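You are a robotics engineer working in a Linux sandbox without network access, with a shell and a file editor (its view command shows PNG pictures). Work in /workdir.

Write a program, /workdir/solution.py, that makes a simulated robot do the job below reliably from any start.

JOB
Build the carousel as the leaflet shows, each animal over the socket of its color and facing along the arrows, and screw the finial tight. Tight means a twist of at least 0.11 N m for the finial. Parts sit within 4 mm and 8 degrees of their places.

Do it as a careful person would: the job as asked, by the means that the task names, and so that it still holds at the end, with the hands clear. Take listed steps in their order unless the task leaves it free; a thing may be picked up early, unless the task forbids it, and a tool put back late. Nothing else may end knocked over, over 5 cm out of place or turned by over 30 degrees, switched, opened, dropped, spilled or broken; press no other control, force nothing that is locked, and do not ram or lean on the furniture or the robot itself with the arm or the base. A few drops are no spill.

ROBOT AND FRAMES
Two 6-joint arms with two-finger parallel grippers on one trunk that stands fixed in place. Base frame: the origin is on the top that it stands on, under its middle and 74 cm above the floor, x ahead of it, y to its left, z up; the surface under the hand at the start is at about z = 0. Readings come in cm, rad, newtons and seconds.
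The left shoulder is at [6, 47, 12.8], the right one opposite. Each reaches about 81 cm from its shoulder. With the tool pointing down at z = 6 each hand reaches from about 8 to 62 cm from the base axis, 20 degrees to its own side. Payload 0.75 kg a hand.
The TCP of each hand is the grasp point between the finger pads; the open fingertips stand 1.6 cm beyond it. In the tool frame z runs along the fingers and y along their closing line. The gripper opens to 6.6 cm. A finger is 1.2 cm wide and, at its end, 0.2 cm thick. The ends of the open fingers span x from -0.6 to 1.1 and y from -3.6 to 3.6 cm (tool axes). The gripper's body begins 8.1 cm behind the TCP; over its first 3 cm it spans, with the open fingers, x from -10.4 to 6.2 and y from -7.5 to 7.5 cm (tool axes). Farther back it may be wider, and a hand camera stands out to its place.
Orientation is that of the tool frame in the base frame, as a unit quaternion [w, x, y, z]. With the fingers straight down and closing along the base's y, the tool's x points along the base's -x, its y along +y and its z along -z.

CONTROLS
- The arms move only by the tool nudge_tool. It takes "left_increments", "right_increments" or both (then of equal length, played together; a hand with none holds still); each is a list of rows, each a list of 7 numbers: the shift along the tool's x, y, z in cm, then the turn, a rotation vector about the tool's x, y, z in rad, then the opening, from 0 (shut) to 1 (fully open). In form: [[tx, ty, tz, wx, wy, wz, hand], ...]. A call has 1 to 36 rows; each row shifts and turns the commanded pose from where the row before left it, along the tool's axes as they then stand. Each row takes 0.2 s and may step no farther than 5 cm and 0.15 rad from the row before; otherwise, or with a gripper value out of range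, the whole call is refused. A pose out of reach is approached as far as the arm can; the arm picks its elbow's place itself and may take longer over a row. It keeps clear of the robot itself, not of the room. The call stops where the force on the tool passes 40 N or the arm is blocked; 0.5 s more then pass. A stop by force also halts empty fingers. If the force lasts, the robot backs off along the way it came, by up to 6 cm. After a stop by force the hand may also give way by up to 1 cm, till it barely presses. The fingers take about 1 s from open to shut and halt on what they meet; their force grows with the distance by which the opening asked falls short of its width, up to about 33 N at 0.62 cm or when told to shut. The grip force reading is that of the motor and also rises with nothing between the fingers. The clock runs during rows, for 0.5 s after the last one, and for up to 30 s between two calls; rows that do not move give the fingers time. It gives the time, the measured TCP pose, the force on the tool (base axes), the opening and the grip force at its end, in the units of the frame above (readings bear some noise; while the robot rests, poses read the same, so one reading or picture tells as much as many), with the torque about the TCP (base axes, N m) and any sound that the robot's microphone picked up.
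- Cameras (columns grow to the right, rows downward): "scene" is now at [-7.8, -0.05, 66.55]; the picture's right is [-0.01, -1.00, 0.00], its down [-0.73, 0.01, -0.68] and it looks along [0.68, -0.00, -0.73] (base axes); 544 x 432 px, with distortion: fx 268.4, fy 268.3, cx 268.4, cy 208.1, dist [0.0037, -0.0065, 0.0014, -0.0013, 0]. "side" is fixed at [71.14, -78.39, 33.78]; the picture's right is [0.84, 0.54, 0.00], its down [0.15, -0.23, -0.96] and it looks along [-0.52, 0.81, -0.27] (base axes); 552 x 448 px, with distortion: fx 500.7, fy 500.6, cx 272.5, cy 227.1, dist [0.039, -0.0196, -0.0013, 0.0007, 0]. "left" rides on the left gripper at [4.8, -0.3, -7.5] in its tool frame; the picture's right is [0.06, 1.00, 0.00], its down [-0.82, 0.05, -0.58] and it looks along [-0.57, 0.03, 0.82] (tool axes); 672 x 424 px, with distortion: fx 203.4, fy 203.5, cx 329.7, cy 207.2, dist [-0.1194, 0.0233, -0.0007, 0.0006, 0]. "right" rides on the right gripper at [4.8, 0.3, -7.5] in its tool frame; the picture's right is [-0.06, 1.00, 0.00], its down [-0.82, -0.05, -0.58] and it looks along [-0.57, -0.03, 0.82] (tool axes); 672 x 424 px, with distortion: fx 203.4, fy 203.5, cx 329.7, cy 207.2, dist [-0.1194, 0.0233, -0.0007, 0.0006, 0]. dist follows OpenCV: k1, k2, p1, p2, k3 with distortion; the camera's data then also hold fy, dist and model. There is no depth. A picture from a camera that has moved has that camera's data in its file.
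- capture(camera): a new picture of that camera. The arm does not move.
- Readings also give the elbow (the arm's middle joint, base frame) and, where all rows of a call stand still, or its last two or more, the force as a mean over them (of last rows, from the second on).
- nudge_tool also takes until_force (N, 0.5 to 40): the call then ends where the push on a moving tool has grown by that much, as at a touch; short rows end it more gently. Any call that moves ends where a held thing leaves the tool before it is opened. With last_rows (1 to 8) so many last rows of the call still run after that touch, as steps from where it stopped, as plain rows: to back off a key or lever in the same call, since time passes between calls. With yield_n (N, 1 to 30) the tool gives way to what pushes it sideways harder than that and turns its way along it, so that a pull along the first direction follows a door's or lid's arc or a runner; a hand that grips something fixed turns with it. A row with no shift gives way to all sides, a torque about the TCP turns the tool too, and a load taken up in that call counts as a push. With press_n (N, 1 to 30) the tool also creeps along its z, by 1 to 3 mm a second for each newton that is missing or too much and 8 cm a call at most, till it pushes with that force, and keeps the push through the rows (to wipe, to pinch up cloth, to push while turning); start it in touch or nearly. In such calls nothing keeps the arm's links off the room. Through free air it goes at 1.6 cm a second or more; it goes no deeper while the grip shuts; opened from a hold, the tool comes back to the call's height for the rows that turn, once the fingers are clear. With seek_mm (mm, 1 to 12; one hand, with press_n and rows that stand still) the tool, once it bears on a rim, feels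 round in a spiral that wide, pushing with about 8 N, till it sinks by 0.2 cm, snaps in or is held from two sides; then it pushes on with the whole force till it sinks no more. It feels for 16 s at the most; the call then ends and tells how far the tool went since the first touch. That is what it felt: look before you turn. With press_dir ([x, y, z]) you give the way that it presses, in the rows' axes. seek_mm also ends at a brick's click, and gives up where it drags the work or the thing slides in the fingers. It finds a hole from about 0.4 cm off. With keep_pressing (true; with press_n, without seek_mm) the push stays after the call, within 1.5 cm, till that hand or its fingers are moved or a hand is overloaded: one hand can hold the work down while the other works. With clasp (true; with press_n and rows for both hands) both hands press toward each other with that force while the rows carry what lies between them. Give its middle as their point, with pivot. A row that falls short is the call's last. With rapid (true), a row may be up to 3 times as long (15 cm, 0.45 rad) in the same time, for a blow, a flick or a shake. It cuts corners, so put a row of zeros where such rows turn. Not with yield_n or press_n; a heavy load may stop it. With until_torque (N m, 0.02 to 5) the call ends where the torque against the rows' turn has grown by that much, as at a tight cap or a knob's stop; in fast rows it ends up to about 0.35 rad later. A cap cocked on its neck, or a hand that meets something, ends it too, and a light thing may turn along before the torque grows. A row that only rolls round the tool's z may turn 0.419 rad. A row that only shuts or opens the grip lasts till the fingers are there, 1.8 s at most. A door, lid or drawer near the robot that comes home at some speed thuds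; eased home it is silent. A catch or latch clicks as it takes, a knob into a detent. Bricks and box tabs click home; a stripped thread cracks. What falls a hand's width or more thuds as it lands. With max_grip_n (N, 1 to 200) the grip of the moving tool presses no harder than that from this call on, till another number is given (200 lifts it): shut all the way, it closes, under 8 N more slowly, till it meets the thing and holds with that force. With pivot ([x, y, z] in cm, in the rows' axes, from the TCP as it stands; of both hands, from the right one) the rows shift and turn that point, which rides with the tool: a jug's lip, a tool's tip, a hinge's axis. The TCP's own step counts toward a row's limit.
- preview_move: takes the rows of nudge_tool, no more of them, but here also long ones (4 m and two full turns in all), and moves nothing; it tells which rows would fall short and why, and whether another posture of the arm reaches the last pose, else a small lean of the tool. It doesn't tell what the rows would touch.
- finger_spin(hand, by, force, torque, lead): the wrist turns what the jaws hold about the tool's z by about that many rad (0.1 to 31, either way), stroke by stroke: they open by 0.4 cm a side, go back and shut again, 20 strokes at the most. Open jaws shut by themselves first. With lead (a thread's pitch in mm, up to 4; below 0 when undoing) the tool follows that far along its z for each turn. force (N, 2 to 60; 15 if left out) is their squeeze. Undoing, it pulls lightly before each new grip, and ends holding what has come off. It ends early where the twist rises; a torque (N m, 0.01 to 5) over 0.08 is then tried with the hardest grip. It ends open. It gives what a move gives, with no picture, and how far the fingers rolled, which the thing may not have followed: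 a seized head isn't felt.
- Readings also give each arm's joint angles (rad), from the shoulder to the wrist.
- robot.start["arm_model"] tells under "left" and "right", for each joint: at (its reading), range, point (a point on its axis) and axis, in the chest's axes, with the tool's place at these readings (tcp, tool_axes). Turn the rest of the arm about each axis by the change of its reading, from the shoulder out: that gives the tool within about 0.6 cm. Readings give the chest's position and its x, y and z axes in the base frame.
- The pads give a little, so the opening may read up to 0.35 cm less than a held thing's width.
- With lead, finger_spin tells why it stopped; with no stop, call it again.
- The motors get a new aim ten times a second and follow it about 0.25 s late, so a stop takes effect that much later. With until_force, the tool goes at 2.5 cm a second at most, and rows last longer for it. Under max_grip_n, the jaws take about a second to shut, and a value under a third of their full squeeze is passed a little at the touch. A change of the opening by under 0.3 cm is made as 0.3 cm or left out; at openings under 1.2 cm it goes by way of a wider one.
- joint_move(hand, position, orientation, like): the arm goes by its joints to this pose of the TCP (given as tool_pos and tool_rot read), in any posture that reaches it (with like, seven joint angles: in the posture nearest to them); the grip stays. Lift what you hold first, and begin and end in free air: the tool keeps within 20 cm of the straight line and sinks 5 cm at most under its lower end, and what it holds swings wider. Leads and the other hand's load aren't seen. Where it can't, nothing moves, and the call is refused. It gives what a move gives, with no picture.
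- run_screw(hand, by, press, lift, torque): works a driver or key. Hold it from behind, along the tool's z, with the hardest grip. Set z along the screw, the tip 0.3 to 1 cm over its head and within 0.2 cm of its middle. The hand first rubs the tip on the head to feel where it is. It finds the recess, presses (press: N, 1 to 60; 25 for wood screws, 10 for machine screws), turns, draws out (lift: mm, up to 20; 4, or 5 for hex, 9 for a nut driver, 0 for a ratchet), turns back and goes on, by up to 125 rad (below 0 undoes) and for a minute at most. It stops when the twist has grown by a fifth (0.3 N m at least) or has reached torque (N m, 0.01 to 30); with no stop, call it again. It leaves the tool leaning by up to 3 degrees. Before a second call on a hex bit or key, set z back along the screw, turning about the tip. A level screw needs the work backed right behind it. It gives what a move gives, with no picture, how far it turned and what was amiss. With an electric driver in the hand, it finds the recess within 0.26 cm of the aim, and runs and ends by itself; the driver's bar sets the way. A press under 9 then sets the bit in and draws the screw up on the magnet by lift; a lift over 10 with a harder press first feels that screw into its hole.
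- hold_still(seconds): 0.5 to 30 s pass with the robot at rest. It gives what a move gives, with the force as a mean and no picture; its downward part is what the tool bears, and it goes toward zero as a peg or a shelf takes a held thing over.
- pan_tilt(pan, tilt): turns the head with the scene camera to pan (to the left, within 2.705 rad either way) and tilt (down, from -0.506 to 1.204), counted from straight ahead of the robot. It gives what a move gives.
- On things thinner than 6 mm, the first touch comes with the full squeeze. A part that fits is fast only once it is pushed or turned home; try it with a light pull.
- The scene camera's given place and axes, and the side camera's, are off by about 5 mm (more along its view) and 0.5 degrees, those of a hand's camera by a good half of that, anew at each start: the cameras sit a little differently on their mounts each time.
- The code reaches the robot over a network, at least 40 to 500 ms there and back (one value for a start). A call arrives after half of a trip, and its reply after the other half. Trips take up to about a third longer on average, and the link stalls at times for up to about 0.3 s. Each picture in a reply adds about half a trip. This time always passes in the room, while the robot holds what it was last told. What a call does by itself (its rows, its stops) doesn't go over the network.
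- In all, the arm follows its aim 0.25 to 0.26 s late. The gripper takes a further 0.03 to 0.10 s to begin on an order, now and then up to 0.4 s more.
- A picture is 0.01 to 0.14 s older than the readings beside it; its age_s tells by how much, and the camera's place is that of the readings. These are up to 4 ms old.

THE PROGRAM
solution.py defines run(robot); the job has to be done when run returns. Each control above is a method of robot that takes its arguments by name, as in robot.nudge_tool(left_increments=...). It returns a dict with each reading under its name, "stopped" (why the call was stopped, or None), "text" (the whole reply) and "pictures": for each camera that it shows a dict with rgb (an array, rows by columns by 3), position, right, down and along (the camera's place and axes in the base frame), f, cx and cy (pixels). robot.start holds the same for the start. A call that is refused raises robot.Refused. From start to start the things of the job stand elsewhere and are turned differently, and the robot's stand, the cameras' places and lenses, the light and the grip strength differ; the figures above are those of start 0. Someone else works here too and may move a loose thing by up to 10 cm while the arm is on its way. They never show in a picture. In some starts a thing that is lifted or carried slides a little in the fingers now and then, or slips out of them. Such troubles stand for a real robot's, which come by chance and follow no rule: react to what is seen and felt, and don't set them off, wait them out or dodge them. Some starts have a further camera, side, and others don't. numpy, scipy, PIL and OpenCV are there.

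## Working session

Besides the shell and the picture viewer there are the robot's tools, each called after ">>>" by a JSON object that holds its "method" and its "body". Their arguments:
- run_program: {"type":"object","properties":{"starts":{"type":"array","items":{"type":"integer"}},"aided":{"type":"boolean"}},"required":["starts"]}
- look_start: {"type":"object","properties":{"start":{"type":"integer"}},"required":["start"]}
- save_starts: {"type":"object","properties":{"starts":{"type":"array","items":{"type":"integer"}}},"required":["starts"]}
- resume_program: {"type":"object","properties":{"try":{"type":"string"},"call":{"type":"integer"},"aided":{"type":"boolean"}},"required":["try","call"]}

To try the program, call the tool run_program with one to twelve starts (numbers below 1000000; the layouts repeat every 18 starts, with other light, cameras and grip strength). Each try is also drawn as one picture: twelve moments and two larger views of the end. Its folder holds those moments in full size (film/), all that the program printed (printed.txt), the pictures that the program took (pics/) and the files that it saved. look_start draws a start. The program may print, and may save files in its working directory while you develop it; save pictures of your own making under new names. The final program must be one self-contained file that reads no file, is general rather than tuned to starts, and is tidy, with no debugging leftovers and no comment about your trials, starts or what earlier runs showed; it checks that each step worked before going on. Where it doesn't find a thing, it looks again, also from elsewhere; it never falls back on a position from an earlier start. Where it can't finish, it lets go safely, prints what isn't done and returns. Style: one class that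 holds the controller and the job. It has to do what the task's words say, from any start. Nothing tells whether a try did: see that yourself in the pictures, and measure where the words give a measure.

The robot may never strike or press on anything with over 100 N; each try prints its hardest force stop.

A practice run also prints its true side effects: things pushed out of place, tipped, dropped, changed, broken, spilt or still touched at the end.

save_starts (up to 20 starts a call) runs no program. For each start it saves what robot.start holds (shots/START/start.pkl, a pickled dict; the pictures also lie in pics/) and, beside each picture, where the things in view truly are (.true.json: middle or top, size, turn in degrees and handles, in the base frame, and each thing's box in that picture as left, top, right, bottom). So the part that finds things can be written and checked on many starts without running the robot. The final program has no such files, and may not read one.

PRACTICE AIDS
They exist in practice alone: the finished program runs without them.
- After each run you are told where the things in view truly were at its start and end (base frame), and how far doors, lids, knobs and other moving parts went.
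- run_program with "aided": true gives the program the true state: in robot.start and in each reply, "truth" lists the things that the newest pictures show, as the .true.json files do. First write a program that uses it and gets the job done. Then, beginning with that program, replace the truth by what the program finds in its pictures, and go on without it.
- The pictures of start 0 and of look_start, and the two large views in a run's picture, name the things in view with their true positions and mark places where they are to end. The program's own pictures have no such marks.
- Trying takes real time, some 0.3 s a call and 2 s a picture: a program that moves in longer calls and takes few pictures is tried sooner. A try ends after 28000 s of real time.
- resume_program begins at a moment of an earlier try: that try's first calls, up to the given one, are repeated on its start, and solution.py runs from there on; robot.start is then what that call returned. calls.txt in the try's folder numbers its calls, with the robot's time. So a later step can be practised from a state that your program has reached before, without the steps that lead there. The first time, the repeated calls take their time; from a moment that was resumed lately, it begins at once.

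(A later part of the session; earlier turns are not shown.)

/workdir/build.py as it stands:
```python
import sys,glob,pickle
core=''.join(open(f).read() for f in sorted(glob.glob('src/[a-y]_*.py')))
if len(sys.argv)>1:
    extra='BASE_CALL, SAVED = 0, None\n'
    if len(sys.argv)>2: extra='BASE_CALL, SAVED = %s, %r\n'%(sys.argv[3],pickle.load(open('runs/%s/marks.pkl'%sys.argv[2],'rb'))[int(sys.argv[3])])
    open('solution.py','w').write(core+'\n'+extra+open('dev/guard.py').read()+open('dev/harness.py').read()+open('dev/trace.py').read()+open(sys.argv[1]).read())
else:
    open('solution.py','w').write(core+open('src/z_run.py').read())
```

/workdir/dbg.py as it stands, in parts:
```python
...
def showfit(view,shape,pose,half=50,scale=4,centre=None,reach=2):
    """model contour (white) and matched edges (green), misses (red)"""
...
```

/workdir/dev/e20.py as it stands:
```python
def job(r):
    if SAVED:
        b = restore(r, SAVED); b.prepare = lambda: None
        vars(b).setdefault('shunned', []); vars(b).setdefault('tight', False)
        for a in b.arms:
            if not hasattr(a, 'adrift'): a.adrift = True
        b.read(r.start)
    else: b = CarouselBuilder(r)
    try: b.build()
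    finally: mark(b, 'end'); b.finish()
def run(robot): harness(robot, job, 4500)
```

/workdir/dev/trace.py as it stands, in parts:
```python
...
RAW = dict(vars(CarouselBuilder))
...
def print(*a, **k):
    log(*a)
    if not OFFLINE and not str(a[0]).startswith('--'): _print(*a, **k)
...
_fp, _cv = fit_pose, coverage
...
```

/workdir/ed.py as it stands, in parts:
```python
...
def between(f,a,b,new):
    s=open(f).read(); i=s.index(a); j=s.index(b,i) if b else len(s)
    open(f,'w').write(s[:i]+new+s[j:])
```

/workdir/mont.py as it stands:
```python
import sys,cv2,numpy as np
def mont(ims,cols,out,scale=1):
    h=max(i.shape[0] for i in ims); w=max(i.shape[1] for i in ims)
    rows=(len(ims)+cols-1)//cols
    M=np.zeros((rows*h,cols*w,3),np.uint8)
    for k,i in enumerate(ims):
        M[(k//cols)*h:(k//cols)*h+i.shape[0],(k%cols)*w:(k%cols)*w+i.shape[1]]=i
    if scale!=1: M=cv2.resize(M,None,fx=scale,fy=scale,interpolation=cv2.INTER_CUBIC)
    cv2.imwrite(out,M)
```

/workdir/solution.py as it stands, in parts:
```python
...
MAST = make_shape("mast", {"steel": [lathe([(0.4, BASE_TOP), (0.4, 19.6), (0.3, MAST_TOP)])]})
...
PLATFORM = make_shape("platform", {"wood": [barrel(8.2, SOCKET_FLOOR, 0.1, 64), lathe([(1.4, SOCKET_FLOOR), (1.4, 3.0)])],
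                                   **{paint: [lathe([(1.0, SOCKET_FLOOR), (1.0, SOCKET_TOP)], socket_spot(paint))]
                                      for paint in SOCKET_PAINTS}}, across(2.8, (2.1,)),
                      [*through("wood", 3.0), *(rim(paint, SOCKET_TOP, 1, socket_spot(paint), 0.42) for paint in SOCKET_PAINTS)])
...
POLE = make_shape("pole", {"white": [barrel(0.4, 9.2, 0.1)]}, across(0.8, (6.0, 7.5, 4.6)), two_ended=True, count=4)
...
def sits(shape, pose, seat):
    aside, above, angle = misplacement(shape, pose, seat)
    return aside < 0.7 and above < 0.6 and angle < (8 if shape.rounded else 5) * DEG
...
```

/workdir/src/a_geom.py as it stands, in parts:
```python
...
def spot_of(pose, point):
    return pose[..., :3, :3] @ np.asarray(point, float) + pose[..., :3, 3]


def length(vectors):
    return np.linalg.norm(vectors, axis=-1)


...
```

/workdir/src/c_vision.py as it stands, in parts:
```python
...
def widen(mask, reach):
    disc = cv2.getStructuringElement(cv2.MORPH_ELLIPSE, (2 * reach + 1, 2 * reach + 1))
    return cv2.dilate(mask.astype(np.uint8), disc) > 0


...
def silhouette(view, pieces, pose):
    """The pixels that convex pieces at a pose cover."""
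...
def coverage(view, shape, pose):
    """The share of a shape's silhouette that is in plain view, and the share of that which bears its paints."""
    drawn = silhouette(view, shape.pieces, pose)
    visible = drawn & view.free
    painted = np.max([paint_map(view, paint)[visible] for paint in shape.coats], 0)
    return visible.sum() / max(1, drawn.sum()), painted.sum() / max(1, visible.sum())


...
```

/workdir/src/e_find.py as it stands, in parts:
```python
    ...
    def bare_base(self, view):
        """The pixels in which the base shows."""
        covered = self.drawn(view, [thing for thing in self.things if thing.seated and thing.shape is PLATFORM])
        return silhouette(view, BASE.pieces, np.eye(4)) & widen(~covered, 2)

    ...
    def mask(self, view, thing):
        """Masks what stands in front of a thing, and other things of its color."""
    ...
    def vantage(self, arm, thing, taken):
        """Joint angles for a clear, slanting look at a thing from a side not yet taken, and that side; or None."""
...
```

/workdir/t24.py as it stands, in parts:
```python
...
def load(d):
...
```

```bash
cd /workdir; cat src/g_work.py
```

```text
    # ---- handling the parts

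    def grasp(self, thing, move):
        """Checks from just above that a part is still where it was, and grips it."""
        arm, shape = move.arm, thing.shape
        self.shunned.append(move.pose @ inverse(move.hold))
        self.travel(arm, self.solve(arm, shift(5 * UP) @ self.shunned[-1])[0], opening=min(WIDEST, move.width + 2 * SLACK))
        view = self.mask(self.look(arm), thing)
        pose, share = best_fit(view, shape, shift(2 * PROBES[:7]) @ move.pose, [0.3, 0.3, 0.05, 0.004, 0.004, 0.02], (8, 5, 3, 2, 2))
        if share < 0.35:
            thing.sure = False
            raise Setback(f"the {shape.name} is no longer where it was")
        tool = pose @ inverse(move.hold)
        arm.opening = min(WIDEST, move.width + SLACK)
        self.slide(arm, shift(2 * UP) @ tool, speed=2, tolerance=0.2)
        self.slide(arm, tool, tolerance=0.13)
        self.grip(arm, 0)
        if abs(arm.width - move.width) > 0.65 or arm.width < EMPTY:
            self.grip(arm, max(move.width, arm.width) + SLACK)
            thing.sure = False
            raise Setback(f"the fingers have missed the {shape.name}")
        miss = untwist(inverse(self.tool(arm)) @ tool)
        arm.load, arm.hold, arm.held = thing, twist(miss * [1, 0, 1, 0, 1, 0]) @ move.hold, move.width
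        arm.share, arm.tries = 1.0, 0

    def pick(self, thing, move):
        self.grasp(thing, move)
        self.rise(move.arm, 5)
        self.feel(move.arm)
        self.shunned.pop()

    def feel(self, arm):
        """Measures how the part sits in the hand; returns the view, with the part masked."""
        shape = arm.load.shape
        if arm.width < EMPTY:
            arm.load.pose, arm.load.sure, arm.load = shift([*self.tip(arm)[:2], 3.0]), False, None
            raise Setback(f"the {shape.name} has slipped out of the hand")
        view = self.look(arm)
        pads, large = view.tool @ shift([0.35, 0, 1]), shape.radius > 5
        slips = [twist([x, 0, z, 0, angle, 0]) for x, z, angle in SLIPS if not (angle and shape is WASHER)]
        guesses = pads @ np.array(slips) @ inverse(pads) @ view.tool @ arm.hold
        if shape is PLATFORM:
            guesses = np.array([turn_to_sockets([view], pose) for pose in guesses])
        spread = [0.15, 0.05, 0.1, 0.01 + 0.01 * large, 0.015 if shape is WASHER else 0.04, 0.01 + 0.01 * large]
        pose, arm.share = best_fit(view, shape, guesses, spread, (14, 8, 5, 3, 2, 2) if large else (8, 5, 3, 2, 2),
                                   pads, enough=min(0.7, 0.85 * arm.share))
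        arm.hold = inverse(view.tool) @ pose
        view.free &= ~widen(silhouette(view, shape.pieces, pose), 3)
        return view

    def release(self, arm):
        """Lets go where the hand is, and rises."""
        if arm.load:
            arm.load.pose = self.tool(arm) @ arm.hold
        self.grip(arm, max(arm.held, arm.width) + SLACK)
        arm.load = None
        with suppress(Setback):
            self.rise(arm, 4)

    def put(self, arm, rests=None):
        """Sets the held part down, in the best of some resting poses or wherever there is room."""
        thing, solids = arm.load, self.solids(arm.load, floors=False)
        rests, extra = self.rests(thing, solids) if rests is None else (rests, np.zeros(len(rests)))
        poses = (rests[:, None] @ twins(thing.shape)).reshape(-1, 4, 4)
        tools = poses @ inverse(arm.hold)
        joints, costs = self.stretch(arm, tools, 5.0)
        costs += np.repeat(extra, len(twins(thing.shape))) + 4 * tools[:, 2, 1] ** 2
        usable = np.isfinite(costs) & (tools[:, 2, 2] < -0.3)
        if not usable.any():
            raise Setback(f"no place to set the {thing.shape.name} down")
        costs[usable] += np.minimum(self.crowding(arm, joints[usable], np.full(usable.sum(), arm.held), solids), 50)
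        rest = poses[np.where(usable, costs, np.inf).argmin()]
        self.travel(arm, self.solve(arm, shift(5 * UP) @ rest @ inverse(arm.hold))[0])
        self.feel(arm)
        tool = rest @ inverse(arm.hold)
        self.slide(arm, shift(UP) @ tool, tolerance=0.3)
        with suppress(Setback):
            self.glide(arm, self.line(arm, shift(-0.15 * UP) @ tool), speed=0.5, free=False)
        self.release(arm)
        thing.pose = rest
        self.examine(thing)

    # ---- threading a part

    def lookout(self, arm, entry, mouth):
        """Joint angles near a tool pose from which the mouth shows past the held part and the fingers."""
        view, solids = arm.view, self.solids(arm.load)
        hand = view.pose @ inverse(arm.mount)
        free = ~widen(silhouette(view, finger_pieces(arm.width), hand) | silhouette(view, arm.load.shape.pieces, hand @ arm.hold), 6)
        spans, angles = np.array(list(product(np.arange(0, 16, 0.5), np.arange(-180, 180, 20) * DEG))).T
        steps = spot_of(turn(Z, heading(entry[:3, 0]) + angles), (1, 0, 0)) * spans[:, None]
        tools = shift(steps + 1.3 * UP) @ entry
        joints, room = self.solve(arm, tools)
        shown = read_mask(free, pixels(view, carry(inverse(tools @ arm.mount), lathe([(0.9, 0)], mouth, 8)))).all(1)
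        usable = shown & (room > 0.02) & (np.abs(joints - self.solve(arm, entry)[0]).max(1) < 0.7)
        for k in np.flatnonzero(usable):
            way = self.line(arm, shift(1.3 * UP) @ entry, tools[k], joints[k])
            ray = mouth + np.linspace(0.25, 0.9, 12)[:, None] * (spot_of(tools[k], arm.mount[:3, 3]) - mouth)
            if self.clearance(arm, np.vstack([joints[k], way]), self.bulk(arm), solids).min() > 0.5 and distance(solids, ray).min() > 0.5:
                return joints[k]
        return self.solve(arm, shift(1.3 * UP) @ entry)[0]

    def sight_mouth(self, view, station):
        """Where the top of the mast, of a pole or of a socket is, as seen in a view, and how well it shows."""
        if station.shape is FINIAL:
            shape, pose = RING, self.seated(RING).pose
        elif station.socket is None:
            shape, pose = MAST, np.eye(4)
        elif station.shape is POLE:
            shape, pose = SOCKETS[station.socket], shift(station.mouth - SOCKET_TOP * UP)
        else:
            shape, pose = POLE, shift(station.mouth - POLE.height * UP)
        if shape is not RING:
            view.free &= silhouette(view, [lathe([(1.7, -0.6), (1.7, 0)], station.mouth)], np.eye(4))
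        guesses = shift(1.5 * PROBES[[0, 7, 9, 11, 13, 15, 17]]) @ pose
        found, share = best_fit(view, shape, guesses, [0.3, 0.3, 0.1 if shape is RING else 1e-3, 1e-4, 1e-4, 1e-4], enough=0.85)
        return station.mouth + found[:3, 3] - pose[:3, 3], share

    def tip(self, arm, joints=None):
        """The lower end of the held part's bore."""
        return spot_of(self.tool(arm, joints), arm.hold[:3, 3])

    def slopes(self, arm):
        """How the held part's lower end moves with each joint."""
        return (self.tip(arm, arm.joints + 1e-4 * np.eye(6)) - self.tip(arm)).T / 1e-4

    def center(self, arm, mouth):
        """Uses the wrist, which moves finest, to bring the part where the shoulder alone will lower it onto the mouth."""
        for _ in range(4):
            slopes = self.slopes(arm)[:, [1, 3, 4]]
            change = np.clip(np.linalg.lstsq(slopes, mouth - self.tip(arm), rcond=1e-3)[0][1:], -0.08, 0.08)
            if length(slopes[:2, 1:] @ change) < 0.05:
                break
            moving = np.r_[0, 0, 0, np.abs(slopes[:2, 1:] * change).max(0) > 0.025, 0]
            goal = arm.joints + moving * np.r_[0, 0, 0, change, 0]
            self.glide(arm, [goal + moving * np.r_[0, 0, 0, 0.012 * np.sign(slopes[2, 1:]), 0], goal], speed=0.3)

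    def nod(self, arm, heights, free):
        """Brings the part's lower end to one height after the other, by the shoulder alone."""
        changes = (np.array(heights) - self.tip(arm)[2]) / self.slopes(arm)[2, 1]
        self.glide(arm, arm.joints + np.outer(changes, np.eye(6)[1]), speed=0.3, free=free)

    def enter(self, arm, mouth, probes):
        """Dabs the part at the mouth and around it until it goes in."""
        for probe in probes:
            self.center(arm, mouth + probe)
            self.nod(arm, [mouth[2] - 0.6], free=False)
            if self.tip(arm)[2] < mouth[2] - 0.3:
                self.nod(arm, [mouth[2] - 1.1], free=False)
                if arm.width < EMPTY:
                    return True
                if self.tip(arm)[2] < mouth[2] - 0.75:
                    self.feel(arm)
                    way, lean = self.tip(arm) - mouth, lean_of(self.tool(arm) @ arm.hold)
                    return way[2] < -0.6 and length(way[:2]) < 0.7 and lean < 12 * DEG
            self.nod(arm, self.tip(arm)[2] + np.array([1.1, 0.6]), free=True)
        return False

    def catch_thread(self, arm, mouth, probes):
        """Sets the finial on the mast and gives it a first turn, until it holds against a light pull."""
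        start = self.tool(arm)
        for probe in probes:
            self.center(arm, mouth + probe)
            self.nod(arm, [mouth[2] - 0.5], free=False)
            axis = shift(self.tip(arm))
            turns = turn(Z, np.linspace(0, -FIRST_TURN, 9)[1:])
            self.glide(arm, self.solve(arm, axis @ turns @ inverse(axis) @ shift(-0.2 * UP) @ self.tool(arm))[0], free=False)
            height = self.tip(arm)[2]
            self.nod(arm, [height + 0.9], free=False)
            if self.tip(arm)[2] < height + 0.35:
                return True
            self.slide(arm, shift(0.5 * UP) @ start)
            self.slide(arm, start, tolerance=0.2)
        return False

    def insert(self, arm, shape, socket):
        """Threads the held part, lowers it and lets go."""
        thing, station = arm.load, self.station(shape, socket)
        entries = shift(station.depth * UP) @ station.seats @ inverse(arm.hold)
        costs, depths = self.lowering_costs(arm, station, entries, np.full(len(entries), arm.held), self.solids(thing, floors=False))
        best = (costs + station.costs).argmin()
        if np.isinf(costs[best]) or arm.tries >= len(PROBE_ROUNDS):
            return self.put(arm)
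        probes, arm.tries = PROBE_ROUNDS[arm.tries], arm.tries + 1
        self.travel(arm, self.lookout(arm, entries[best], station.mouth), margin=1.5)
        view = self.feel(arm)
        if socket:
            self.track_platform(view)
            station = self.station(shape, socket)
        if length(untwist(inverse(entries[best]) @ station.seats[best] @ inverse(arm.hold))[3:]) > 10 * DEG:
            return None
        mouth, share = self.sight_mouth(view, station)
        if share < 0.25 and socket and shape is not POLE:
            self.verify(self.seated(POLE, socket))
            return None
        entry = shift(mouth - station.seats[best, :3, 3]) @ station.seats[best]
        self.slide(arm, shift(1.3 * UP) @ entry @ inverse(arm.hold), tolerance=0.3)
        self.feel(arm)
        self.slide(arm, shift(0.7 * UP) @ entry @ inverse(arm.hold), tolerance=0.2)
        if not (self.catch_thread if shape is FINIAL else self.enter)(arm, mouth, probes):
            raise Setback(f"the {shape.name} does not go in")
        if shape is not FINIAL:
            drift = (station.mouth - mouth) * (socket is not None and shape is not POLE) * depths[best] / (POLE.height - 1.4)
            with suppress(Setback):
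                self.glide(arm, self.line(arm, shift(drift - (depths[best] - 0.05) * UP) @ entry @ inverse(arm.hold)), speed=0.8, free=False)
        self.release(arm)
        thing.pose, thing.seated, thing.socket = entry if shape is FINIAL else station.seats[best], True, socket
        return self.verify(thing, self.look(arm))

    # ---- checking and mending

    def verify(self, thing, *views):
        """Checks that a part sits in its place, looking from further sides if need be."""
        shape = thing.shape
        for view in chain(views, self.views_of(thing, 2)):
            if thing.socket or shape is PLATFORM:
                self.track_platform(view)
            pose, share = fit_pose([self.mask(view, thing)], shape, thing.pose, [0.2, 0.2, 0.3, 0.02, 0.02, 0.15])
            visible, painted = coverage(view, shape, pose)
            if share > (0.6 if shape is POLE else 0.5) and visible > 0.3 and painted > 0.45 and sits(shape, pose, thing.pose):
                return
        for other in self.things:
            if other is thing or shape is POLE and other.seated and other.socket == thing.socket:
                other.seated = other.sure = False
        self.examine(thing)
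        raise Setback(f"the {shape.name} does not show in its place")

    def adjust(self, thing, station):
        """Accepts a part that is found on its rod; if it is stuck or turned there, sets it right first."""
        shape, seat = thing.shape, station.seats[0]
        if shape is PLATFORM or shape is FINIAL:
            seat = shift([0, 0, thing.pose[2, 3] if shape is FINIAL else seat[2, 3]]) @ turn(Z, heading(thing.pose[:3, 0]))
        amiss = not sits(shape, thing.pose, seat)
        if amiss:
            self.straighten(thing, shift(max(0, misplacement(shape, thing.pose, seat)[1] - 1.5) * UP) @ seat)
        thing.pose, thing.seated, thing.socket = seat, True, station.socket
        if amiss:
            self.verify(thing)

    def straighten(self, thing, goal):
        """Grips a part and moves it along and about its rod to a pose."""
        shape, holds, solids = thing.shape, holds_of(thing.shape.name), self.solids(thing, floors=False)
        costs, turned = map(np.array, zip(*(self.rest_costs(arm, shape, np.array([thing.pose, goal]), solids) for arm in self.arms)))
        side, hold = np.unravel_index(costs.sum(1).argmin(), costs[:, 0].shape)
        if np.isinf(costs[side, :, hold].sum()):
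            raise Setback(f"no way to reach the {shape.name}")
        arm, pose = self.arms[side], thing.pose @ twins(shape)[turned[side, 0, hold]]
        self.grasp(thing, SimpleNamespace(arm=arm, hold=holds.poses[hold], width=holds.widths[hold], pose=pose))
        with suppress(Setback):
            self.feel(arm)
            now, goals = self.tool(arm) @ arm.hold, goal @ twins(shape)
            goal = goals[np.sum(goals[:, :3, :3] * now[:3, :3], (1, 2)).argmax()]
            goal[:2, 3] = now[:2, 3]
            self.glide(arm, self.line(arm, goal @ inverse(arm.hold)), speed=0.5, free=False)
        self.release(arm)

    # ---- screwing the finial down

    def strokes(self):
        """The arm, and the tool's attitudes along the longest stroke that turns the finial down."""
        options = []
        for arm, tilt in product(self.arms, (15, 22, 30)):
            attitudes = aim(self.bearing(arm, (0, 0)) + np.linspace(55, -55, 12) * DEG, tilt * DEG, 0) @ shift([-0.35, 0, -1])
            usable = np.isfinite(self.stretch(arm, shift((MAST_TOP + 0.4) * UP) @ attitudes, 3.5)[1])
            options.append((usable.sum() - tilt / 3 - arm.parked, arm, attitudes[usable]))
        return max(options, key=lambda option: (len(option[2]) > 3, option[0]))[1:]

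    def sight_finial(self, arm):
        """Measures where the finial is; returns the gap between it and the ring."""
        view, finial, ring = self.look(arm), self.seated(FINIAL), self.seated(RING)
        pose, score = best_fit(view, FINIAL, shift(np.outer((0, -0.4, 0.4), UP)) @ finial.pose, [0.3, 0.3, 0.2, 1e-3, 1e-3, 1e-3], enough=0.5)
        if score < 0.35:
            self.rise(arm, 4)
            self.verify(finial)
            raise Setback("the finial does not show well")
        finial.pose = pose
        view.free &= ~widen(silhouette(view, FINIAL.pieces, pose), 3)
        under = fit_pose([view], RING, shift([*pose[:2, 3], ring.pose[2, 3]]), [0.04, 0.04, 0.3, 1e-3, 1e-3, 1e-3])[0]
        return pose[2, 3] - under[2, 3] - RING.height

    def tighten(self):
        """Turns the finial stroke by stroke, until it is down on the ring and its twist has stopped the hand twice."""
        finial, (arm, attitudes), stops = self.seated(FINIAL), self.strokes(), 0
        opening = FINIAL.grips[0][0] + SLACK
        self.travel(arm, self.solve(arm, shift(finial.pose[:3, 3] + 3.9 * UP) @ attitudes[0])[0], margin=1.0, opening=opening)
        for _ in range(500 // len(attitudes)):
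            gap = self.sight_finial(arm)
            if stops >= 2:
                break
            tools = shift(finial.pose[:3, 3] + 1.4 * UP) @ attitudes
            path = self.solve(arm, tools)[0]
            self.slide(arm, tools[0], tolerance=0.12)
            self.grip(arm, 0, max_grip_n=20)
            try:
                self.glide(arm, self.solve(arm, shift(-0.2 * UP) @ tools[1:])[0], speed=1.5, free=False, until_torque=TWIST)
                stops = 0
            except Setback as stop:
                stops += "torque" in str(stop)
            self.grip(arm, opening, max_grip_n=200)
            self.glide(arm, path[np.abs(path[:, 5] - arm.joints[5]).argmin()::-1], speed=2)
        self.rise(arm, 4)
        if stops < 2 or gap > 0.4:
            raise Setback("the finial is not tight on the ring")
        self.tight = True

    # ---- the job

    def undone(self):
        return [(shape, socket) for shape, socket in STEPS
                if not any(thing.seated and thing.shape is shape and thing.socket == socket for thing in self.things)]

    def advance(self, shape, socket):
        """Takes the part of a step one move nearer to its place."""
        for arm in self.arms:
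            if arm.load:
                return self.insert(arm, shape, socket) if arm.load.shape is shape else self.put(arm)
        if shape is CANOPY:
            for thing in self.things:
                if thing.seated and not thing.shape.rounded:
                    self.verify(thing)
        station = self.station(shape, socket)
        thing = self.find(station)
        aside, above, _ = misplacement(shape, thing.pose, station.seats[0])
        if aside < 0.9 and -0.6 < above < station.depth + 0.4 and abs(thing.pose[2, 2]) > (0.99 if shape is FINIAL else 0.9):
            return self.adjust(thing, station)
        move = self.plan(thing, station)
        self.pick(thing, move)
        return None if move.rest is None else self.put(move.arm, move.rest[None])

    def attempt(self, action, *arguments):
        """Runs an action; after a setback, draws the hands back a little. Tells whether it went through."""
        try:
            action(*arguments)
            return True
        except (Setback, self.robot.Refused) as setback:
            print("Setback:", setback)
        for arm in self.arms:
            if not arm.parked:
                with suppress(Setback, self.robot.Refused):
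                    self.rise(arm, 2.5)
        return False

    def build(self):
        """Works through the leaflet's steps, with a limited number of moves for each."""
        moves = Counter()
        if not any(self.attempt(self.prepare) for _ in range(3)):
            return
        while not self.tight and max(moves.values(), default=0) < MOVES:
            if steps := self.undone():
                shape, socket = steps[0]
                moves[shape.name, socket] += 1
                self.attempt(self.advance, shape, socket)
            else:
                moves["tightening"] += MOVES / 4
                self.attempt(self.tighten)

    def finish(self):
        """Sets down what the hands still hold, clears them away and tells what is not done."""
        for arm in self.arms:
            for action in (self.put, self.put, self.release):
                if arm.load:
                    self.attempt(action, arm)
        for arm in self.arms * 3:
            if not arm.parked:
                self.attempt(self.park, arm)
        for shape, socket in self.undone():
            print(f"Not done: the {shape.name}" + (f" at the {socket} socket" if socket else ""))
        print("The carousel is built, and the finial is tight." if self.tight else "Not done: screwing the finial tight")
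```

```bash
cd /workdir; cat dev/guard.py dev/harness.py dev/trace.py; cat t24.py t25.py t35.py ed.py; ls runs | tail -20; sed -n 262,278p src/d_motion.py
```

```text
import threading as _th, time as _tm, ctypes as _ct, os as _os
def guard(seconds):
    main=_th.get_ident(); t0=_tm.time()
    def watch():
        e=_th.Event(); e.wait(seconds)
        print('WATCHDOG',_tm.time()-t0,flush=True)
        _ct.pythonapi.PyThreadState_SetAsyncExc(_ct.c_ulong(main),_ct.py_object(KeyboardInterrupt))
        e.wait(60); _os._exit(1)
    _th.Thread(target=watch,daemon=True).start()

# ---- dev harness
import pickle as _pk, traceback as _tb
np.set_printoptions(precision=2, suppress=True, linewidth=200)
class Tap:
    def __init__(s, r): s.r = r; s.log = []; s.start = r.start; s.Refused = r.Refused; s.last = r.start
    def __getattr__(s, a):
        def f(**k):
            try: x = getattr(s.r, a)(**k)
            except s.Refused as e:
                s.log.append((a, k, str(e))); print('REFUSED', a, e); raise
            y = dict(x); y['pictures'] = {n: {u: v for u, v in c.items() if u != 'rgb'} for n, c in x.get('pictures', {}).items()}
            s.log.append((a, k, y))
            if 'clock' in x and 'left_width' in x: s.last = x
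            return x
        return f
def harness(robot, job, seconds):
    guard(seconds); t = Tap(robot)
    try: job(t)
    except BaseException: _tb.print_exc(file=__import__('sys').stdout)
    finally:
        if not hasattr(type(robot), 'offline'): _pk.dump((dict(robot.start, pictures={}), t.log), open('log.pkl', 'wb'))
        print('calls', len(t.log), 'clock', t.last.get('clock'), 'cpu', round(_tm.process_time()))
def snapshot(b):
    """builder state as plain data"""
    idx = lambda t: next((i for i, u in enumerate(b.things) if u is t), None)
    arms = [{k: v for k, v in vars(a).items() if k not in ('view', 'load')} | {'load': idx(a.load)} for a in b.arms]
    things = [dict(vars(t), shape=t.shape.name) for t in b.things]
    rest = {k: v for k, v in vars(b).items() if k not in ('arms', 'things', 'robot') and not callable(v)}
    return _pk.dumps((arms, things, rest))
def restore(r, blob):
    arms, things, rest = _pk.loads(blob); b = CarouselBuilder.__new__(CarouselBuilder); b.robot = r; vars(b).update(rest)
    b.things = [SimpleNamespace(**dict(t, shape=next(s for s in PARTS if s.name == t['shape']))) for t in things]
    b.arms = [SimpleNamespace(**dict(a, load=None if a['load'] is None else b.things[a['load']])) for a in arms]
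    return b
MARKS = {}
def mark(b, label):
    n = BASE_CALL + len(b.robot.log); MARKS[n] = snapshot(b); print('--', label, 'call', n, 't', b.robot.last.get('clock'), flush=True)
    if not hasattr(type(b.robot.r), 'offline'): _pk.dump(MARKS, open('marks.pkl', 'wb'))
# ---- tracing
RAW = dict(vars(CarouselBuilder))
def _wrap(name, after, before=None):
    f = getattr(CarouselBuilder, name)
    def g(b, *a, **k):
        x = before(b, *a, **k) if before else None
        r = f(b, *a, **k)
        if after: after(b, r, x, *a, **k)
        return r
    setattr(CarouselBuilder, name, g)
_f = lambda v, d=1: '[' + ' '.join('%.*f' % (d, x) for x in v) + ']'
_K = np.array([10, 10, 10, 57.3, 57.3, 57.3])
_c = lambda b: BASE_CALL + len(b.robot.log)
_LOG = []
_print = print
def log(*a):
    s = ' '.join(map(str, a)); _LOG.append(s)
    if OFFLINE: _print(s, flush=True)
    else: open('trace.txt', 'a').write(s + '\n')
OFFLINE = False
def print(*a, **k):
    log(*a)
    if not OFFLINE and not str(a[0]).startswith('--'): _print(*a, **k)
def _pads(h, h0): P = shift([0.35, 0, 1]); return _f(untwist(inverse(P) @ h @ inverse(h0) @ P) * _K)
_wrap('plan', lambda b, m, x, th, st: log(' plan', m.arm.name, 'cost %.1f w %.1f' % (m.cost, m.width), 'tilt %.0f' % (180 - lean_of(m.hold) / DEG), 'at', _f(th.pose[:3, 3]), 'lean %.0f' % (lean_of(th.pose) / DEG), '' if m.rest is None else 'rest ' + _f(m.rest[:3, 3])))
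_wrap('feel', lambda b, v, h0, arm: log('  feel', _c(b), _pads(arm.hold, h0), 'sh %.2f w %.2f' % (arm.share, arm.width)), lambda b, arm: arm.hold)
_wrap('sight_mouth', lambda b, r, x, v, st: log('  mouth', _f((r[0] - st.mouth) * 10), 'sh %.2f' % r[1]))
_wrap('examine', lambda b, r, x, t: log(' examine', _c(b), x, '->', t.shape.name if r else None, _f(t.pose[:3, 3]), 'lean %.0f' % (lean_of(t.pose) / DEG)), lambda b, t: t.shape.name)
_wrap('survey', lambda b, r, x, v, reg: v.focal[0] < 240 and log(' sweep', _c(b)))
_yaw = lambda b: np.r_[heading(b.seated(PLATFORM).pose[:3, 0]) / DEG, b.seated(PLATFORM).pose[:2, 3] * 10]
_wrap('track_platform', lambda b, r, y0, v: log('  platform', _f(_yaw(b)), 'JUMP' * int(abs(wrap((_yaw(b) - y0)[0] * DEG)) > 5 * DEG)), lambda b, v: _yaw(b))
_M = {}
for _n in ('enter', 'catch_thread'):
    _wrap(_n, lambda b, r, x, arm, mouth, probes: log('  enter', r, ' '.join(_M['log'])), lambda b, arm, mouth, probes: _M.update(mouth=mouth, log=[]))
_wrap('nod', lambda b, r, x, arm, h, free: free or _M['log'].append(_f((b.tip(arm) - _M['mouth']) * 10)))
_wrap('release', None, lambda b, arm: log('  release', _c(b), _f(b.tip(arm), 2), 'F', _f(b.robot.last[arm.name + '_force'], 0)))
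_wrap('straighten', None, lambda b, t, g: print(' straighten', t.shape.name, _c(b), _f(untwist(inverse(g) @ t.pose) * _K)))
_wrap('sight_finial', lambda b, r, x, arm: log('  finial', _c(b), _f(b.seated(FINIAL).pose[:3, 3], 2), 'gap %.2f' % r, 'Tz %.2f' % _M.get('tz', 0)))
_wrap('play', None, lambda b, arm, c, **k: _M.update(tz=b.robot.last[arm.name + '_torque'][2]) if k.get('max_grip_n') == 200 else None)
_wrap('anchor', lambda b, r, x, arm: log('  anchor', _c(b), x, 'adrift' * arm.adrift), lambda b, arm: (b.robot.last.get('stopped') or '')[:70])
_wrap('advance', None, lambda b, s, k: mark(b, s.name + ' ' + str(k)))
_wrap('tighten', None, lambda b: mark(b, 'tighten'))
_fp, _cv = fit_pose, coverage
def fit_pose(views, shape, pose, spread, *a, **k):
    r = _fp(views, shape, pose, spread, *a, **k)
    if list(spread) == [0.2, 0.2, 0.3, 0.02, 0.02, 0.15]: log('  verify', shape.name, _f(untwist(inverse(pose) @ r[0]) * _K), 'sh %.2f' % r[1], 'cov', _f(_cv(views[0], shape, r[0]), 2))
    return r
# replay a run with its own program, collecting views
import sys,importlib.util,io,contextlib,pickle,numpy as np
from replay import Replay
def collect(d):
    sp=importlib.util.spec_from_file_location('old',d+'/solution.py'); M=importlib.util.module_from_spec(sp); sp.loader.exec_module(M)
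    out=[]; L=M.CarouselBuilder.look; H=M.CarouselBuilder.head_view
    def look(b,arm):
        v=L(b,arm); f=sys._getframe(1).f_code.co_name
        out.append(dict(call=M.BASE_CALL+len(b.robot.log),by=f,picture=v.picture,reading=v.reading,arm=arm.name,width=arm.width,state=M.snapshot(b))); return v
    def head(b):
        v=H(b); out.append(dict(call=M.BASE_CALL+len(b.robot.log),by='head',picture=v.picture,pose=v.pose,free=v.free.copy(),state=M.snapshot(b))); return v
    M.CarouselBuilder.look=look; M.CarouselBuilder.head_view=head; M.guard=lambda s:None
    import os; R=Replay(d); R.log=R.log[:int(os.environ.get('UPTO',9999))]; M.OFFLINE=True; M.CarouselBuilder.finish=lambda b:None
    with contextlib.redirect_stdout(io.StringIO()): M.run(R)
    pickle.dump(out,open(d+'/views.pkl','wb')); return out
def load(d):
    import os,solution as S
    d='runs/'+d; out=pickle.load(open(d+'/views.pkl','rb')) if os.path.exists(d+'/views.pkl') else collect(d); V={}
    first=next((o for o in out if o['by'] not in('calibrate',)),out[-1])
    for o in out:
        b=S.restore(None,(first if o['by']=='calibrate' else o)['state'])
        if o['by']=='head': v=S.make_view(o['picture'],o['pose'],b.head_gain); v.free=o['free']
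        else: arm=next(a for a in b.arms if a.name==o['arm']); v=b.hand_view(arm,o['picture'],o['reading'],o['width']); v.arm=arm
        v.b=b; v.by=o['by']; v.call=o['call']; V[o['call']]=v
    return V
if __name__=='__main__':
    V=load(sys.argv[1]); print([(c,v.by) for c,v in V.items()])
# montage: python3 t25.py [cols=4] [half=100] RUN:call,call RUN:call...
from t24 import *; from dbg import *; from solution import *
opt=dict(a.split('=') for a in sys.argv[1:] if '=' in a); ims=[]; half=int(opt.get('half',100)); size=int(opt.get('size',400))
for a in sys.argv[1:]:
    if '=' in a: continue
    run,cs=a.split(':'); V=load(run); calls=sorted(V)
    for c in map(int,cs.split(',')):
        v=V[c]; items=[]
        if v.by!='head':
            a=v.arm; nxt=V[calls[min(calls.index(c)+1,len(calls)-1)]].b; na=next(x for x in nxt.arms if x.name==a.name)
            if a.load: items=[(a.load.shape.pieces,v.tool@na.hold,(0,255,0))]
        if opt.get('all'): items+=[(t.shape.pieces,t.pose,(0,255,255)) for t in v.b.things if t.sure and (v.by=='head' or t is not v.arm.load)]
        centre=(336,int(opt.get('y',190))) if v.by!='head' else project(v,[(0,0,8)])[0]
        im=show(v,items,centre,half,size/2/half); cv2.putText(im,str(c),(5,20),0,.7,(0,255,255),2); ims.append(im)
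mont(ims,int(opt.get('cols',4)),'v/a.png')
# re-run feel on recorded views against the truth: python3 t35.py RUN[:calls] ...
from t24 import *; from dbg import *; from solution import *; import solution as S, time
ims=[]; show_=dict(a.split(':') for a in sys.argv[1:] if ':' in a); E=[]; quiet='q' in sys.argv
ORG={6:(34.5,-0.5),9:(29.5,-0.5),10:(29.5,-0.5),11:(29.5,-0.5),13:(29.5,-0.5)}
for a in sys.argv[1:]:
    if a=='q': continue
    run=a.split(':')[0]; V=load(run); calls=sorted(V); hold=None; line=''; log=pickle.load(open('runs/%s/log.pkl'%run,'rb'))[1]
    org=np.r_[ORG.get(int(run.split('start')[1])%18,(34.5,4.5)),0]
    for i,c in enumerate(calls[:-1]):
        v=V[c]
        if v.by!='feel':
            if hold is not None and not quiet: print(line)
            hold=None; continue
        a=v.arm; b=v.b; sh=a.load.shape
        if hold is None: line='%s %-10s'%(run[-2:],sh.name); a.share=0
        else: a.hold=hold; a.share=share
        h0=a.hold; b.look=lambda arm:v; free=v.free.copy()
        try: S.RAW['feel'](b,a)
        except Setback as e: line+=' %d LOST'%c; continue
        hold=a.hold; share=a.share; v.free=free; P=v.tool@hold; p=spot_of(P,sh.middle)
        T=[t for t in log[c-1][2].get('truth',[]) if sh.name.split()[-1] in t['name'] and length(t['centre']-org-p)<1.5]
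        line+=' | %d %.2f'%(c,a.share)
        if T:
            le=lean_of(P)/DEG; tl=T[0].get('tilt') or 0; tl=min(tl,180-tl) if sh.two_ended else tl
            line+=' %.0f/%d z%.0f'%(le,tl,(p-T[0]['centre'])[2]*10); E.append((abs(le-tl),abs((p-T[0]['centre'])[2]*10),a.share))
        if str(c) in show_.get(run,'').split(','):
            im=showfit(v,sh,P,50,4,(336,195)); cv2.putText(im,str(c),(5,20),0,.7,(0,255,255),2); ims.append(im)
E=np.array(E); print(len(E),'mean',E.mean(0),'lean>3:',(E[:,0]>3).sum(),'z>2.5:',(E[:,1]>2.5).sum())
if ims: mont(ims,4,'v/a.png')
def edit(f,*pairs):
    s=open(f).read()
    for a,b in pairs:
        assert s.count(a)==1,(s.count(a),a)
        s=s.replace(a,b)
    open(f,'w').write(s)
def between(f,a,b,new):
    s=open(f).read(); i=s.index(a); j=s.index(b,i) if b else len(s)
    open(f,'w').write(s[:i]+new+s[j:])
011_start4
011_start9
012_start0
012_start4
012_start9
013_start4
014_start4
015_start4
016_start4
017_start4
018_start4
019_start4
020_start4
021_start4
022_start0
022_start12
022_start16
022_start3
022_start4
022_start9
                view = make_view(picture, view.pose, self.head_gain)
                step, share = align([(view, BOARD), (view, BASE)],
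                                    lambda x: [inverse(view.pose @ twist(x[3:])) @ guess @ twist([*x[:2], 0, 0, 0, x[2]])] * 2,
                                    [3, 3, 0.2] + [0.4] * 3 + [0.006] * 3, (16, 10, 6, 4, 3, 2))
                if share > 0.5:
                    return guess @ twist([*step[:2], 0, 0, 0, step[2]])
        raise Setback("the work board is not in view")

    @staticmethod
    def balance(views, board):
        """Color gains that give the board its own color."""
        samples = np.concatenate([view.picture["rgb"][silhouette(view, BOARD.pieces, board) & view.free][::7] for view in views])
        samples = samples[(np.ptp(samples, axis=1) < 0.4 * samples.max(1)) & (samples.max(1) < 185)]
        return BOARD_COLOR * 255 / np.median(samples, 0)

    def calibrate(self, arm):
        """Finds the joints' offsets and the camera's true mount from pictures of the board."""
```

```bash
cd /workdir; for s in 0 4 9 3 12 16; do echo == $s; grep -n -A14 -m1 -e '-- short bead yellow' runs/022_start$s/trace.txt | cut -c1-170; done; cat dbg.py
```

```text
== 0
112:-- short bead yellow call 318 t 532.5
113- examine 324 short bead -> short bead [-10.3 -28.2 1.1] lean 0
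114- examine 330 short bead -> short bead [12.1 -40.7 1.4] lean 0
115- plan left cost 4.4 w 1.9 tilt 45 at [-10.3 -28.2 1.1] lean 0 
116-  feel 346 [1.1 0.0 -0.3 -0.0 0.7 -0.0] sh 0.73 w 1.68
117--- short bead yellow call 346 t 582.2
118-  feel 349 [0.0 0.1 -0.5 0.0 1.0 0.0] sh 0.73 w 1.68
119-  platform [-178.7 0.3 -2.2] 
120-  mouth [-0.6 -1.3 0.0] sh 0.89
121-  feel 351 [0.2 -0.0 -0.4 0.1 0.0 0.1] sh 0.66 w 1.68
122-  feel 362 [0.2 -0.2 -0.3 -0.0 0.8 -0.0] sh 0.43 w 1.68
123-  enter True [-0.9 -0.3 -8.7] [-0.9 -0.1 -14.0]
124-  release 363 [0.05 5.47 6.08] F [1 2 6]
125-  platform [179.2 0.3 -1.9] 
126-  verify short bead [0.4 -0.3 -0.5 -0.1 -0.0 -0.4] sh 0.97 cov [0.21 0.55]
== 4
137:-- short bead yellow call 509 t 840.5
138- examine 515 short bead -> short bead [-16.5 -13.9 0.1] lean 0
139- examine 519 short bead -> short bead [3.2 -33.9 1.3] lean 0
140- plan left cost 2.2 w 1.9 tilt 15 at [-16.5 -13.9 0.1] lean 0 
141-  feel 529 [-0.5 0.5 0.4 -0.1 -0.6 -0.0] sh 0.69 w 1.77
142--- short bead yellow call 529 t 878.4
143-  feel 531 [-0.1 0.2 0.3 -0.0 -0.2 0.0] sh 0.68 w 1.74
144-  platform [-177.9 0.5 -1.4] 
145-  mouth [-0.4 -0.3 -0.0] sh 0.71
146-  feel 533 [-0.1 -0.1 0.2 0.0 -0.1 0.0] sh 0.59 w 1.74
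147-  feel 543 [-1.4 0.3 0.2 0.0 7.8 0.0] sh 0.50 w 1.74
148-  enter True [0.5 0.4 -7.9] [0.5 0.6 -12.1]
149-  release 544 [0.05 5.50 6.17] F [1 -1 4]
150-  platform [-179.8 0.3 -1.6] 
151-  verify short bead [-0.5 0.0 -0.6 -0.1 0.0 0.4] sh 0.96 cov [0.17 0.59]
== 9
104:-- short bead yellow call 292 t 453.9
105- examine 298 short bead -> short bead [-14.3 -9.5 0.1] lean 0
106- examine 304 short bead -> None [7.4 -13.6 1.2] lean 0
107- examine 308 short bead -> short bead [11.4 -33.4 1.3] lean 0
108- examine 312 long bead -> long bead [-11.8 -5.2 1.2] lean 0
109- plan left cost 2.3 w 1.9 tilt 15 at [-14.3 -9.5 0.1] lean 0 
110-  feel 322 [1.2 0.7 -0.2 0.1 3.9 0.0] sh 0.70 w 1.69
111--- short bead yellow call 322 t 507.7
112-  feel 325 [-0.2 -0.0 0.3 0.0 1.6 0.0] sh 0.70 w 1.69
113-  platform [-180.0 -0.1 -1.8] 
114-  mouth [-0.3 0.1 -0.0] sh 0.70
115-  feel 330 [0.0 0.0 -0.0 0.0 0.2 0.0] sh 0.69 w 1.69
116-  feel 342 [-0.0 0.0 -0.1 -0.0 0.7 0.0] sh 0.47 w 1.69
117-  enter True [-0.3 -1.0 -4.6] [-0.5 -0.7 -10.6]
118-  release 343 [-0.06 5.77 7.98] F [0 -0 4]
== 3
113:-- short bead yellow call 315 t 525.8
114- sweep 316
115- examine 321 short bead -> short bead [-17.7 -35.4 -0.1] lean 0
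116- examine 325 short bead -> short bead [7.3 -38.7 1.3] lean 0
117- examine 329 long bead -> long bead [-11.8 -31.9 1.2] lean 0
118- plan right cost 2.4 w 1.9 tilt 15 at [-17.7 -35.4 -0.1] lean 0 
119-  feel 340 [2.1 0.7 0.1 -0.1 -0.5 -0.0] sh 0.68 w 1.68
120--- short bead yellow call 340 t 567.6
121-  feel 342 [-0.1 0.1 0.4 0.1 -1.5 0.0] sh 0.67 w 1.68
122-  platform [-5.8 0.7 -2.7] 
123-  mouth [-0.7 -0.2 -0.0] sh 0.76
124-  feel 344 [-0.1 -0.0 0.1 0.0 -0.3 0.0] sh 0.60 w 1.68
125-  feel 362 [-0.1 -0.1 -0.1 0.0 0.5 0.0] sh 0.35 w 1.68
126-  enter True [0.0 0.8 -1.9] [1.1 -0.9 -6.9] [0.5 -1.7 -14.2]
127-  release 363 [-0.72 -6.25 5.79] F [2 2 7]
== 12
116:-- short bead yellow call 362 t 607.0
117- examine 368 short bead -> short bead [-11.1 -35.4 1.2] lean 0
118- examine 372 short bead -> short bead [3.5 -36.6 1.2] lean 0
119- examine 376 snail -> snail [-16.0 -35.3 -0.0] lean 0
120- plan right cost 2.3 w 1.9 tilt 15 at [-11.1 -35.4 1.2] lean 0 
121-  feel 388 [-1.0 0.5 -0.5 -0.0 -0.2 -0.0] sh 0.70 w 1.76
122--- short bead yellow call 388 t 647.3
123-  feel 390 [0.0 -0.0 -0.4 0.0 -0.5 -0.0] sh 0.71 w 1.76
124-  platform [0.4 -0.2 -3.3] 
125-  mouth [-0.4 -0.5 -0.0] sh 0.66
126-  feel 392 [0.0 0.0 -0.0 0.1 -0.2 0.0] sh 0.64 w 1.76
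127-  feel 400 [-0.2 -0.1 0.1 -0.0 1.0 -0.0] sh 0.48 w 1.76
128-  enter True [-0.5 0.9 -6.3] [-0.7 -0.1 -13.4]
129-  release 401 [0.18 -5.89 8.00] F [2 3 3]
130-  platform [0.1 -0.1 -3.1] 
== 16
118:-- short bead yellow call 385 t 613.2
119- examine 391 short bead -> short bead [-16.6 -40.6 -0.1] lean 0
120- examine 395 short bead -> short bead [4.3 -40.5 1.3] lean 0
121- plan right cost 6.9 w 1.9 tilt 38 at [-16.6 -40.6 -0.1] lean 0 
122-  feel 407 [1.5 0.6 0.4 -0.1 0.3 0.0] sh 0.79 w 1.67
123--- short bead yellow call 407 t 646.4
124-  feel 409 [-0.2 0.0 0.2 0.1 -0.1 0.1] sh 0.71 w 1.67
125-  platform [-178.8 -0.9 -3.9] 
126-  mouth [-0.0 -0.0 -0.0] sh 0.85
127-  feel 412 [-0.1 0.1 0.2 0.0 -0.2 0.0] sh 0.71 w 1.67
128-  feel 430 [0.1 -0.1 0.2 -0.0 0.3 -0.0] sh 0.58 w 1.67
129-  enter True [-0.0 -0.1 -1.0] [-1.9 0.2 -7.7] [-1.5 -0.1 -10.7]
130-  release 431 [-0.15 5.66 12.04] F [6 15 1]
131-  platform [-178.4 -0.3 -4.0] 
132-  verify short bead [0.6 -0.2 0.2 0.0 -0.0 -0.0] sh 0.47 cov [0.07 0.11]
from mont import mont
import cv2,numpy as np
import solution as S
def show(view,items,centre=None,half=70,scale=4):
    """items: (pieces, pose, colour)"""
    im=(np.clip(view.rgb,0,1)**.8*255).astype(np.uint8)[...,::-1]
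    if centre is None: x0=y0=0; x1,y1=im.shape[1],im.shape[0]
    else:
        c=np.int32(np.clip(centre,half,np.array(im.shape[1::-1])-half)); x0,y0=c-half; x1,y1=c+half
    im=cv2.resize(im[y0:y1,x0:x1],None,fx=scale,fy=scale,interpolation=cv2.INTER_CUBIC)
    for pieces,pose,col in items:
        for p in pieces:
            u=S.pixels(view,S.outline(view,S.carry(S.inverse(view.pose)@pose,p),2)[0])
            for a in (u-[x0,y0]+.5)*scale-.5:
                if np.all(np.abs(a)<5000): cv2.circle(im,tuple(np.int32(np.rint(a)).tolist()),1 if scale>2 else 0,col,-1)
    return im
def showfit(view,shape,pose,half=50,scale=4,centre=None,reach=2):
    """model contour (white) and matched edges (green), misses (red)"""
    seen=S.inverse(view.pose)@pose
    if centre is None: centre=S.project(view,[S.spot_of(pose,shape.middle)])[0]
    im=show(view,[],centre,half,scale); c=np.int32(np.clip(centre,half,np.array(view.rgb.shape[1::-1])-half)); o=c-half
    P=lambda u:tuple(np.int32(np.rint((u-o+.5)*scale-.5)).tolist())
    for pts,spots,normals,paint,hollow in S.contours(view,shape,seen):
        off,good=S.find_edges(view,spots,normals,paint,reach,hollow)
        for u,n,d,g in zip(spots,normals,off,good):
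            cv2.circle(im,P(u),1,(255,255,255) if g else (0,0,255),-1)
            if g: cv2.line(im,P(u),P(u+n*d),(0,255,0),1)
    return im
```

```bash
cd /workdir; cp -r src src_bak2; python3 - <<'E'
from ed import *
between('src/e_find.py','    def mask(self, view, thing):','    def vantage(','''    def mask(self, view, thing):
        """Masks what stands in front of a thing, and other things of its color."""
        eye, spot = view.pose[:3, 3], spot_of(thing.pose, thing.shape.middle)
        heights, alike, ahead = carry(thing.pose, thing.shape.corners)[:, 2], [], []
        for shape, pose in [(MAST, np.eye(4)), *((t.shape, t.pose) for t in self.things if t is not thing and t.sure)]:
            threaded = shape in (MAST, POLE) and length(pose[:2, 3] - spot[:2]) < 0.8
            level = heights.max() if threaded else heights.min() + 0.15
            for paint, piece in ((paint, carry(pose, piece)) for paint, coat in shape.coats.items() for piece in coat):
                upper = np.maximum(piece, (-np.inf, -np.inf, level))
                if thing.shape.patch in (paint, shape.patch):
                    alike.append(piece)
                elif piece[:, 2].max() > level + 0.1 and (length(upper.mean(0)[:2] - eye[:2]) < length(spot[:2] - eye[:2]) + 0.8
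                                                          or length(upper.mean(0) - eye) < length(spot - eye) - 1.5):
                    ahead.append(upper)
        view.free &= ~widen(silhouette(view, alike, np.eye(4)) | self.bare_base(view) & (thing.shape.patch == "purple"), 3)
        view.free &= ~widen(silhouette(view, ahead, np.eye(4)), 2)
        return view

''')
E
python3 build.py dev/e20.py
cat > t37.py <<'E'
# re-run verify's test on recorded views: python3 t37.py RUN[:calls] ...
from t24 import *; from dbg import *; from solution import *; import solution as S
ims=[]
for a in sys.argv[1:]:
    run=a.split(':')[0]; want=a.split(':')[1].split(',') if ':' in a else []; V=load(run); calls=sorted(V); line=run
    for i,c in enumerate(calls):
        v=V[c]; b=v.b
        if v.by!='insert': continue
        th=[t for t in b.things if t.seated]; prev=V[calls[i-1]].arm.load
        t=next(t for t,u in zip(b.things,V[calls[i-1]].b.things) if u is prev)
        S.log=lambda *a:None
        if t.socket or t.shape is PLATFORM: S.RAW['track_platform'](b,v)
        pose,share=S._fp([b.mask(v,t)],t.shape,t.pose,[0.2,0.2,0.3,0.02,0.02,0.15]); cv=coverage(v,t.shape,pose)
        line+=' | %d %s %.2f %.2f %.2f%s'%(c,t.shape.name[:6],share,*cv,'' if sits(t.shape,pose,t.pose) else ' AMISS')
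        if str(c) in want:
            v.rgb=v.rgb*np.where(v.free,1,.6)[...,None].astype(np.float32)
            im=showfit(v,t.shape,pose,50,4); cv2.putText(im,str(c),(5,20),0,.7,(0,255,255),2); ims.append(im)
    print(line)
if ims: mont(ims,4,'v/a.png')
E
python3 t37.py 022_start0:366 022_start4:547 022_start9:346 022_start3:366 022_start12:404 022_start16:434
```

```text
022_start0 | 68 washer 0.79 0.87 0.66 | 108 platfo 0.90 0.60 0.90 | 164 teal d 0.76 0.68 0.86 | 192 yellow 0.97 0.38 0.99 | 216 pole 0.91 0.57 0.91 | 261 pole 0.75 0.51 0.87 | 292 pole 0.61 0.53 0.84 | 318 pole 0.82 0.53 0.91 | 366 short  0.97 0.47 0.76 | 487 short  0.72 0.42 0.65
022_start4 | 78 washer 0.78 0.87 0.65 | 126 platfo 0.82 0.68 0.88 | 353 teal d 0.67 0.70 0.82 | 381 yellow 0.97 0.37 0.99 | 411 pole 0.73 0.59 0.84 | 446 pole 0.76 0.57 0.84 | 476 pole 0.59 0.60 0.80 | 509 pole 0.70 0.55 0.91 | 547 short  0.95 0.51 0.76
022_start9 | 79 washer 0.80 0.63 0.66 | 112 platfo 0.91 0.61 0.93 | 144 teal d 0.86 0.66 0.83 | 173 yellow 0.97 0.41 0.99 | 206 pole 0.87 0.56 0.78 | 246 pole 0.70 0.54 0.80 | 271 pole 0.61 0.50 0.86 | 292 pole 0.72 0.53 0.85 | 346 short  0.89 0.44 0.75 | 463 short  0.99 0.41 0.86
022_start3 | 81 washer 0.93 0.64 0.73 | 131 platfo 0.73 0.69 0.88 | 179 teal d 0.91 0.64 0.86 | 201 yellow 0.85 0.45 1.00 | 230 pole 0.76 0.58 0.87 | 256 pole 0.76 0.56 0.81 | 283 pole 0.71 0.55 0.90 | 315 pole 0.73 0.61 0.85 | 366 short  0.89 0.44 0.78
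022_start12 | 79 washer 0.83 0.86 0.71 | 150 platfo 0.85 0.60 0.91 | 214 teal d 0.93 0.65 0.84 | 240 yellow 0.91 0.38 1.00 | 264 pole 0.73 0.45 0.92 | 291 pole 0.92 0.52 0.87 | 322 pole 0.55 0.45 0.89 | 362 pole 0.64 0.52 0.90 | 404 short  0.96 0.47 0.77 | 481 short  0.59 0.43 0.86
022_start16 | 75 washer 0.82 0.86 0.67 | 112 platfo 0.86 0.72 0.94 | 194 teal d 0.91 0.61 0.84 | 225 yellow 0.84 0.40 0.97 | 256 pole 0.92 0.49 0.87 | 291 pole 0.62 0.52 0.75 | 353 pole 0.65 0.47 0.80 | 385 pole 0.61 0.57 0.83 | 434 short  0.96 0.33 0.53 | 549 short  0.70 0.39 0.73
```

```bash
cd /workdir; sed -i 's/im=showfit(v,t.shape,pose,50,4)/im=showfit(v,t.shape,pose,100,2)/' t37.py; python3 t37.py 022_start0:292,366 022_start4:476 022_start12:322,481 022_start16:291,434,385 >/dev/null
```

```text
(no output)
```

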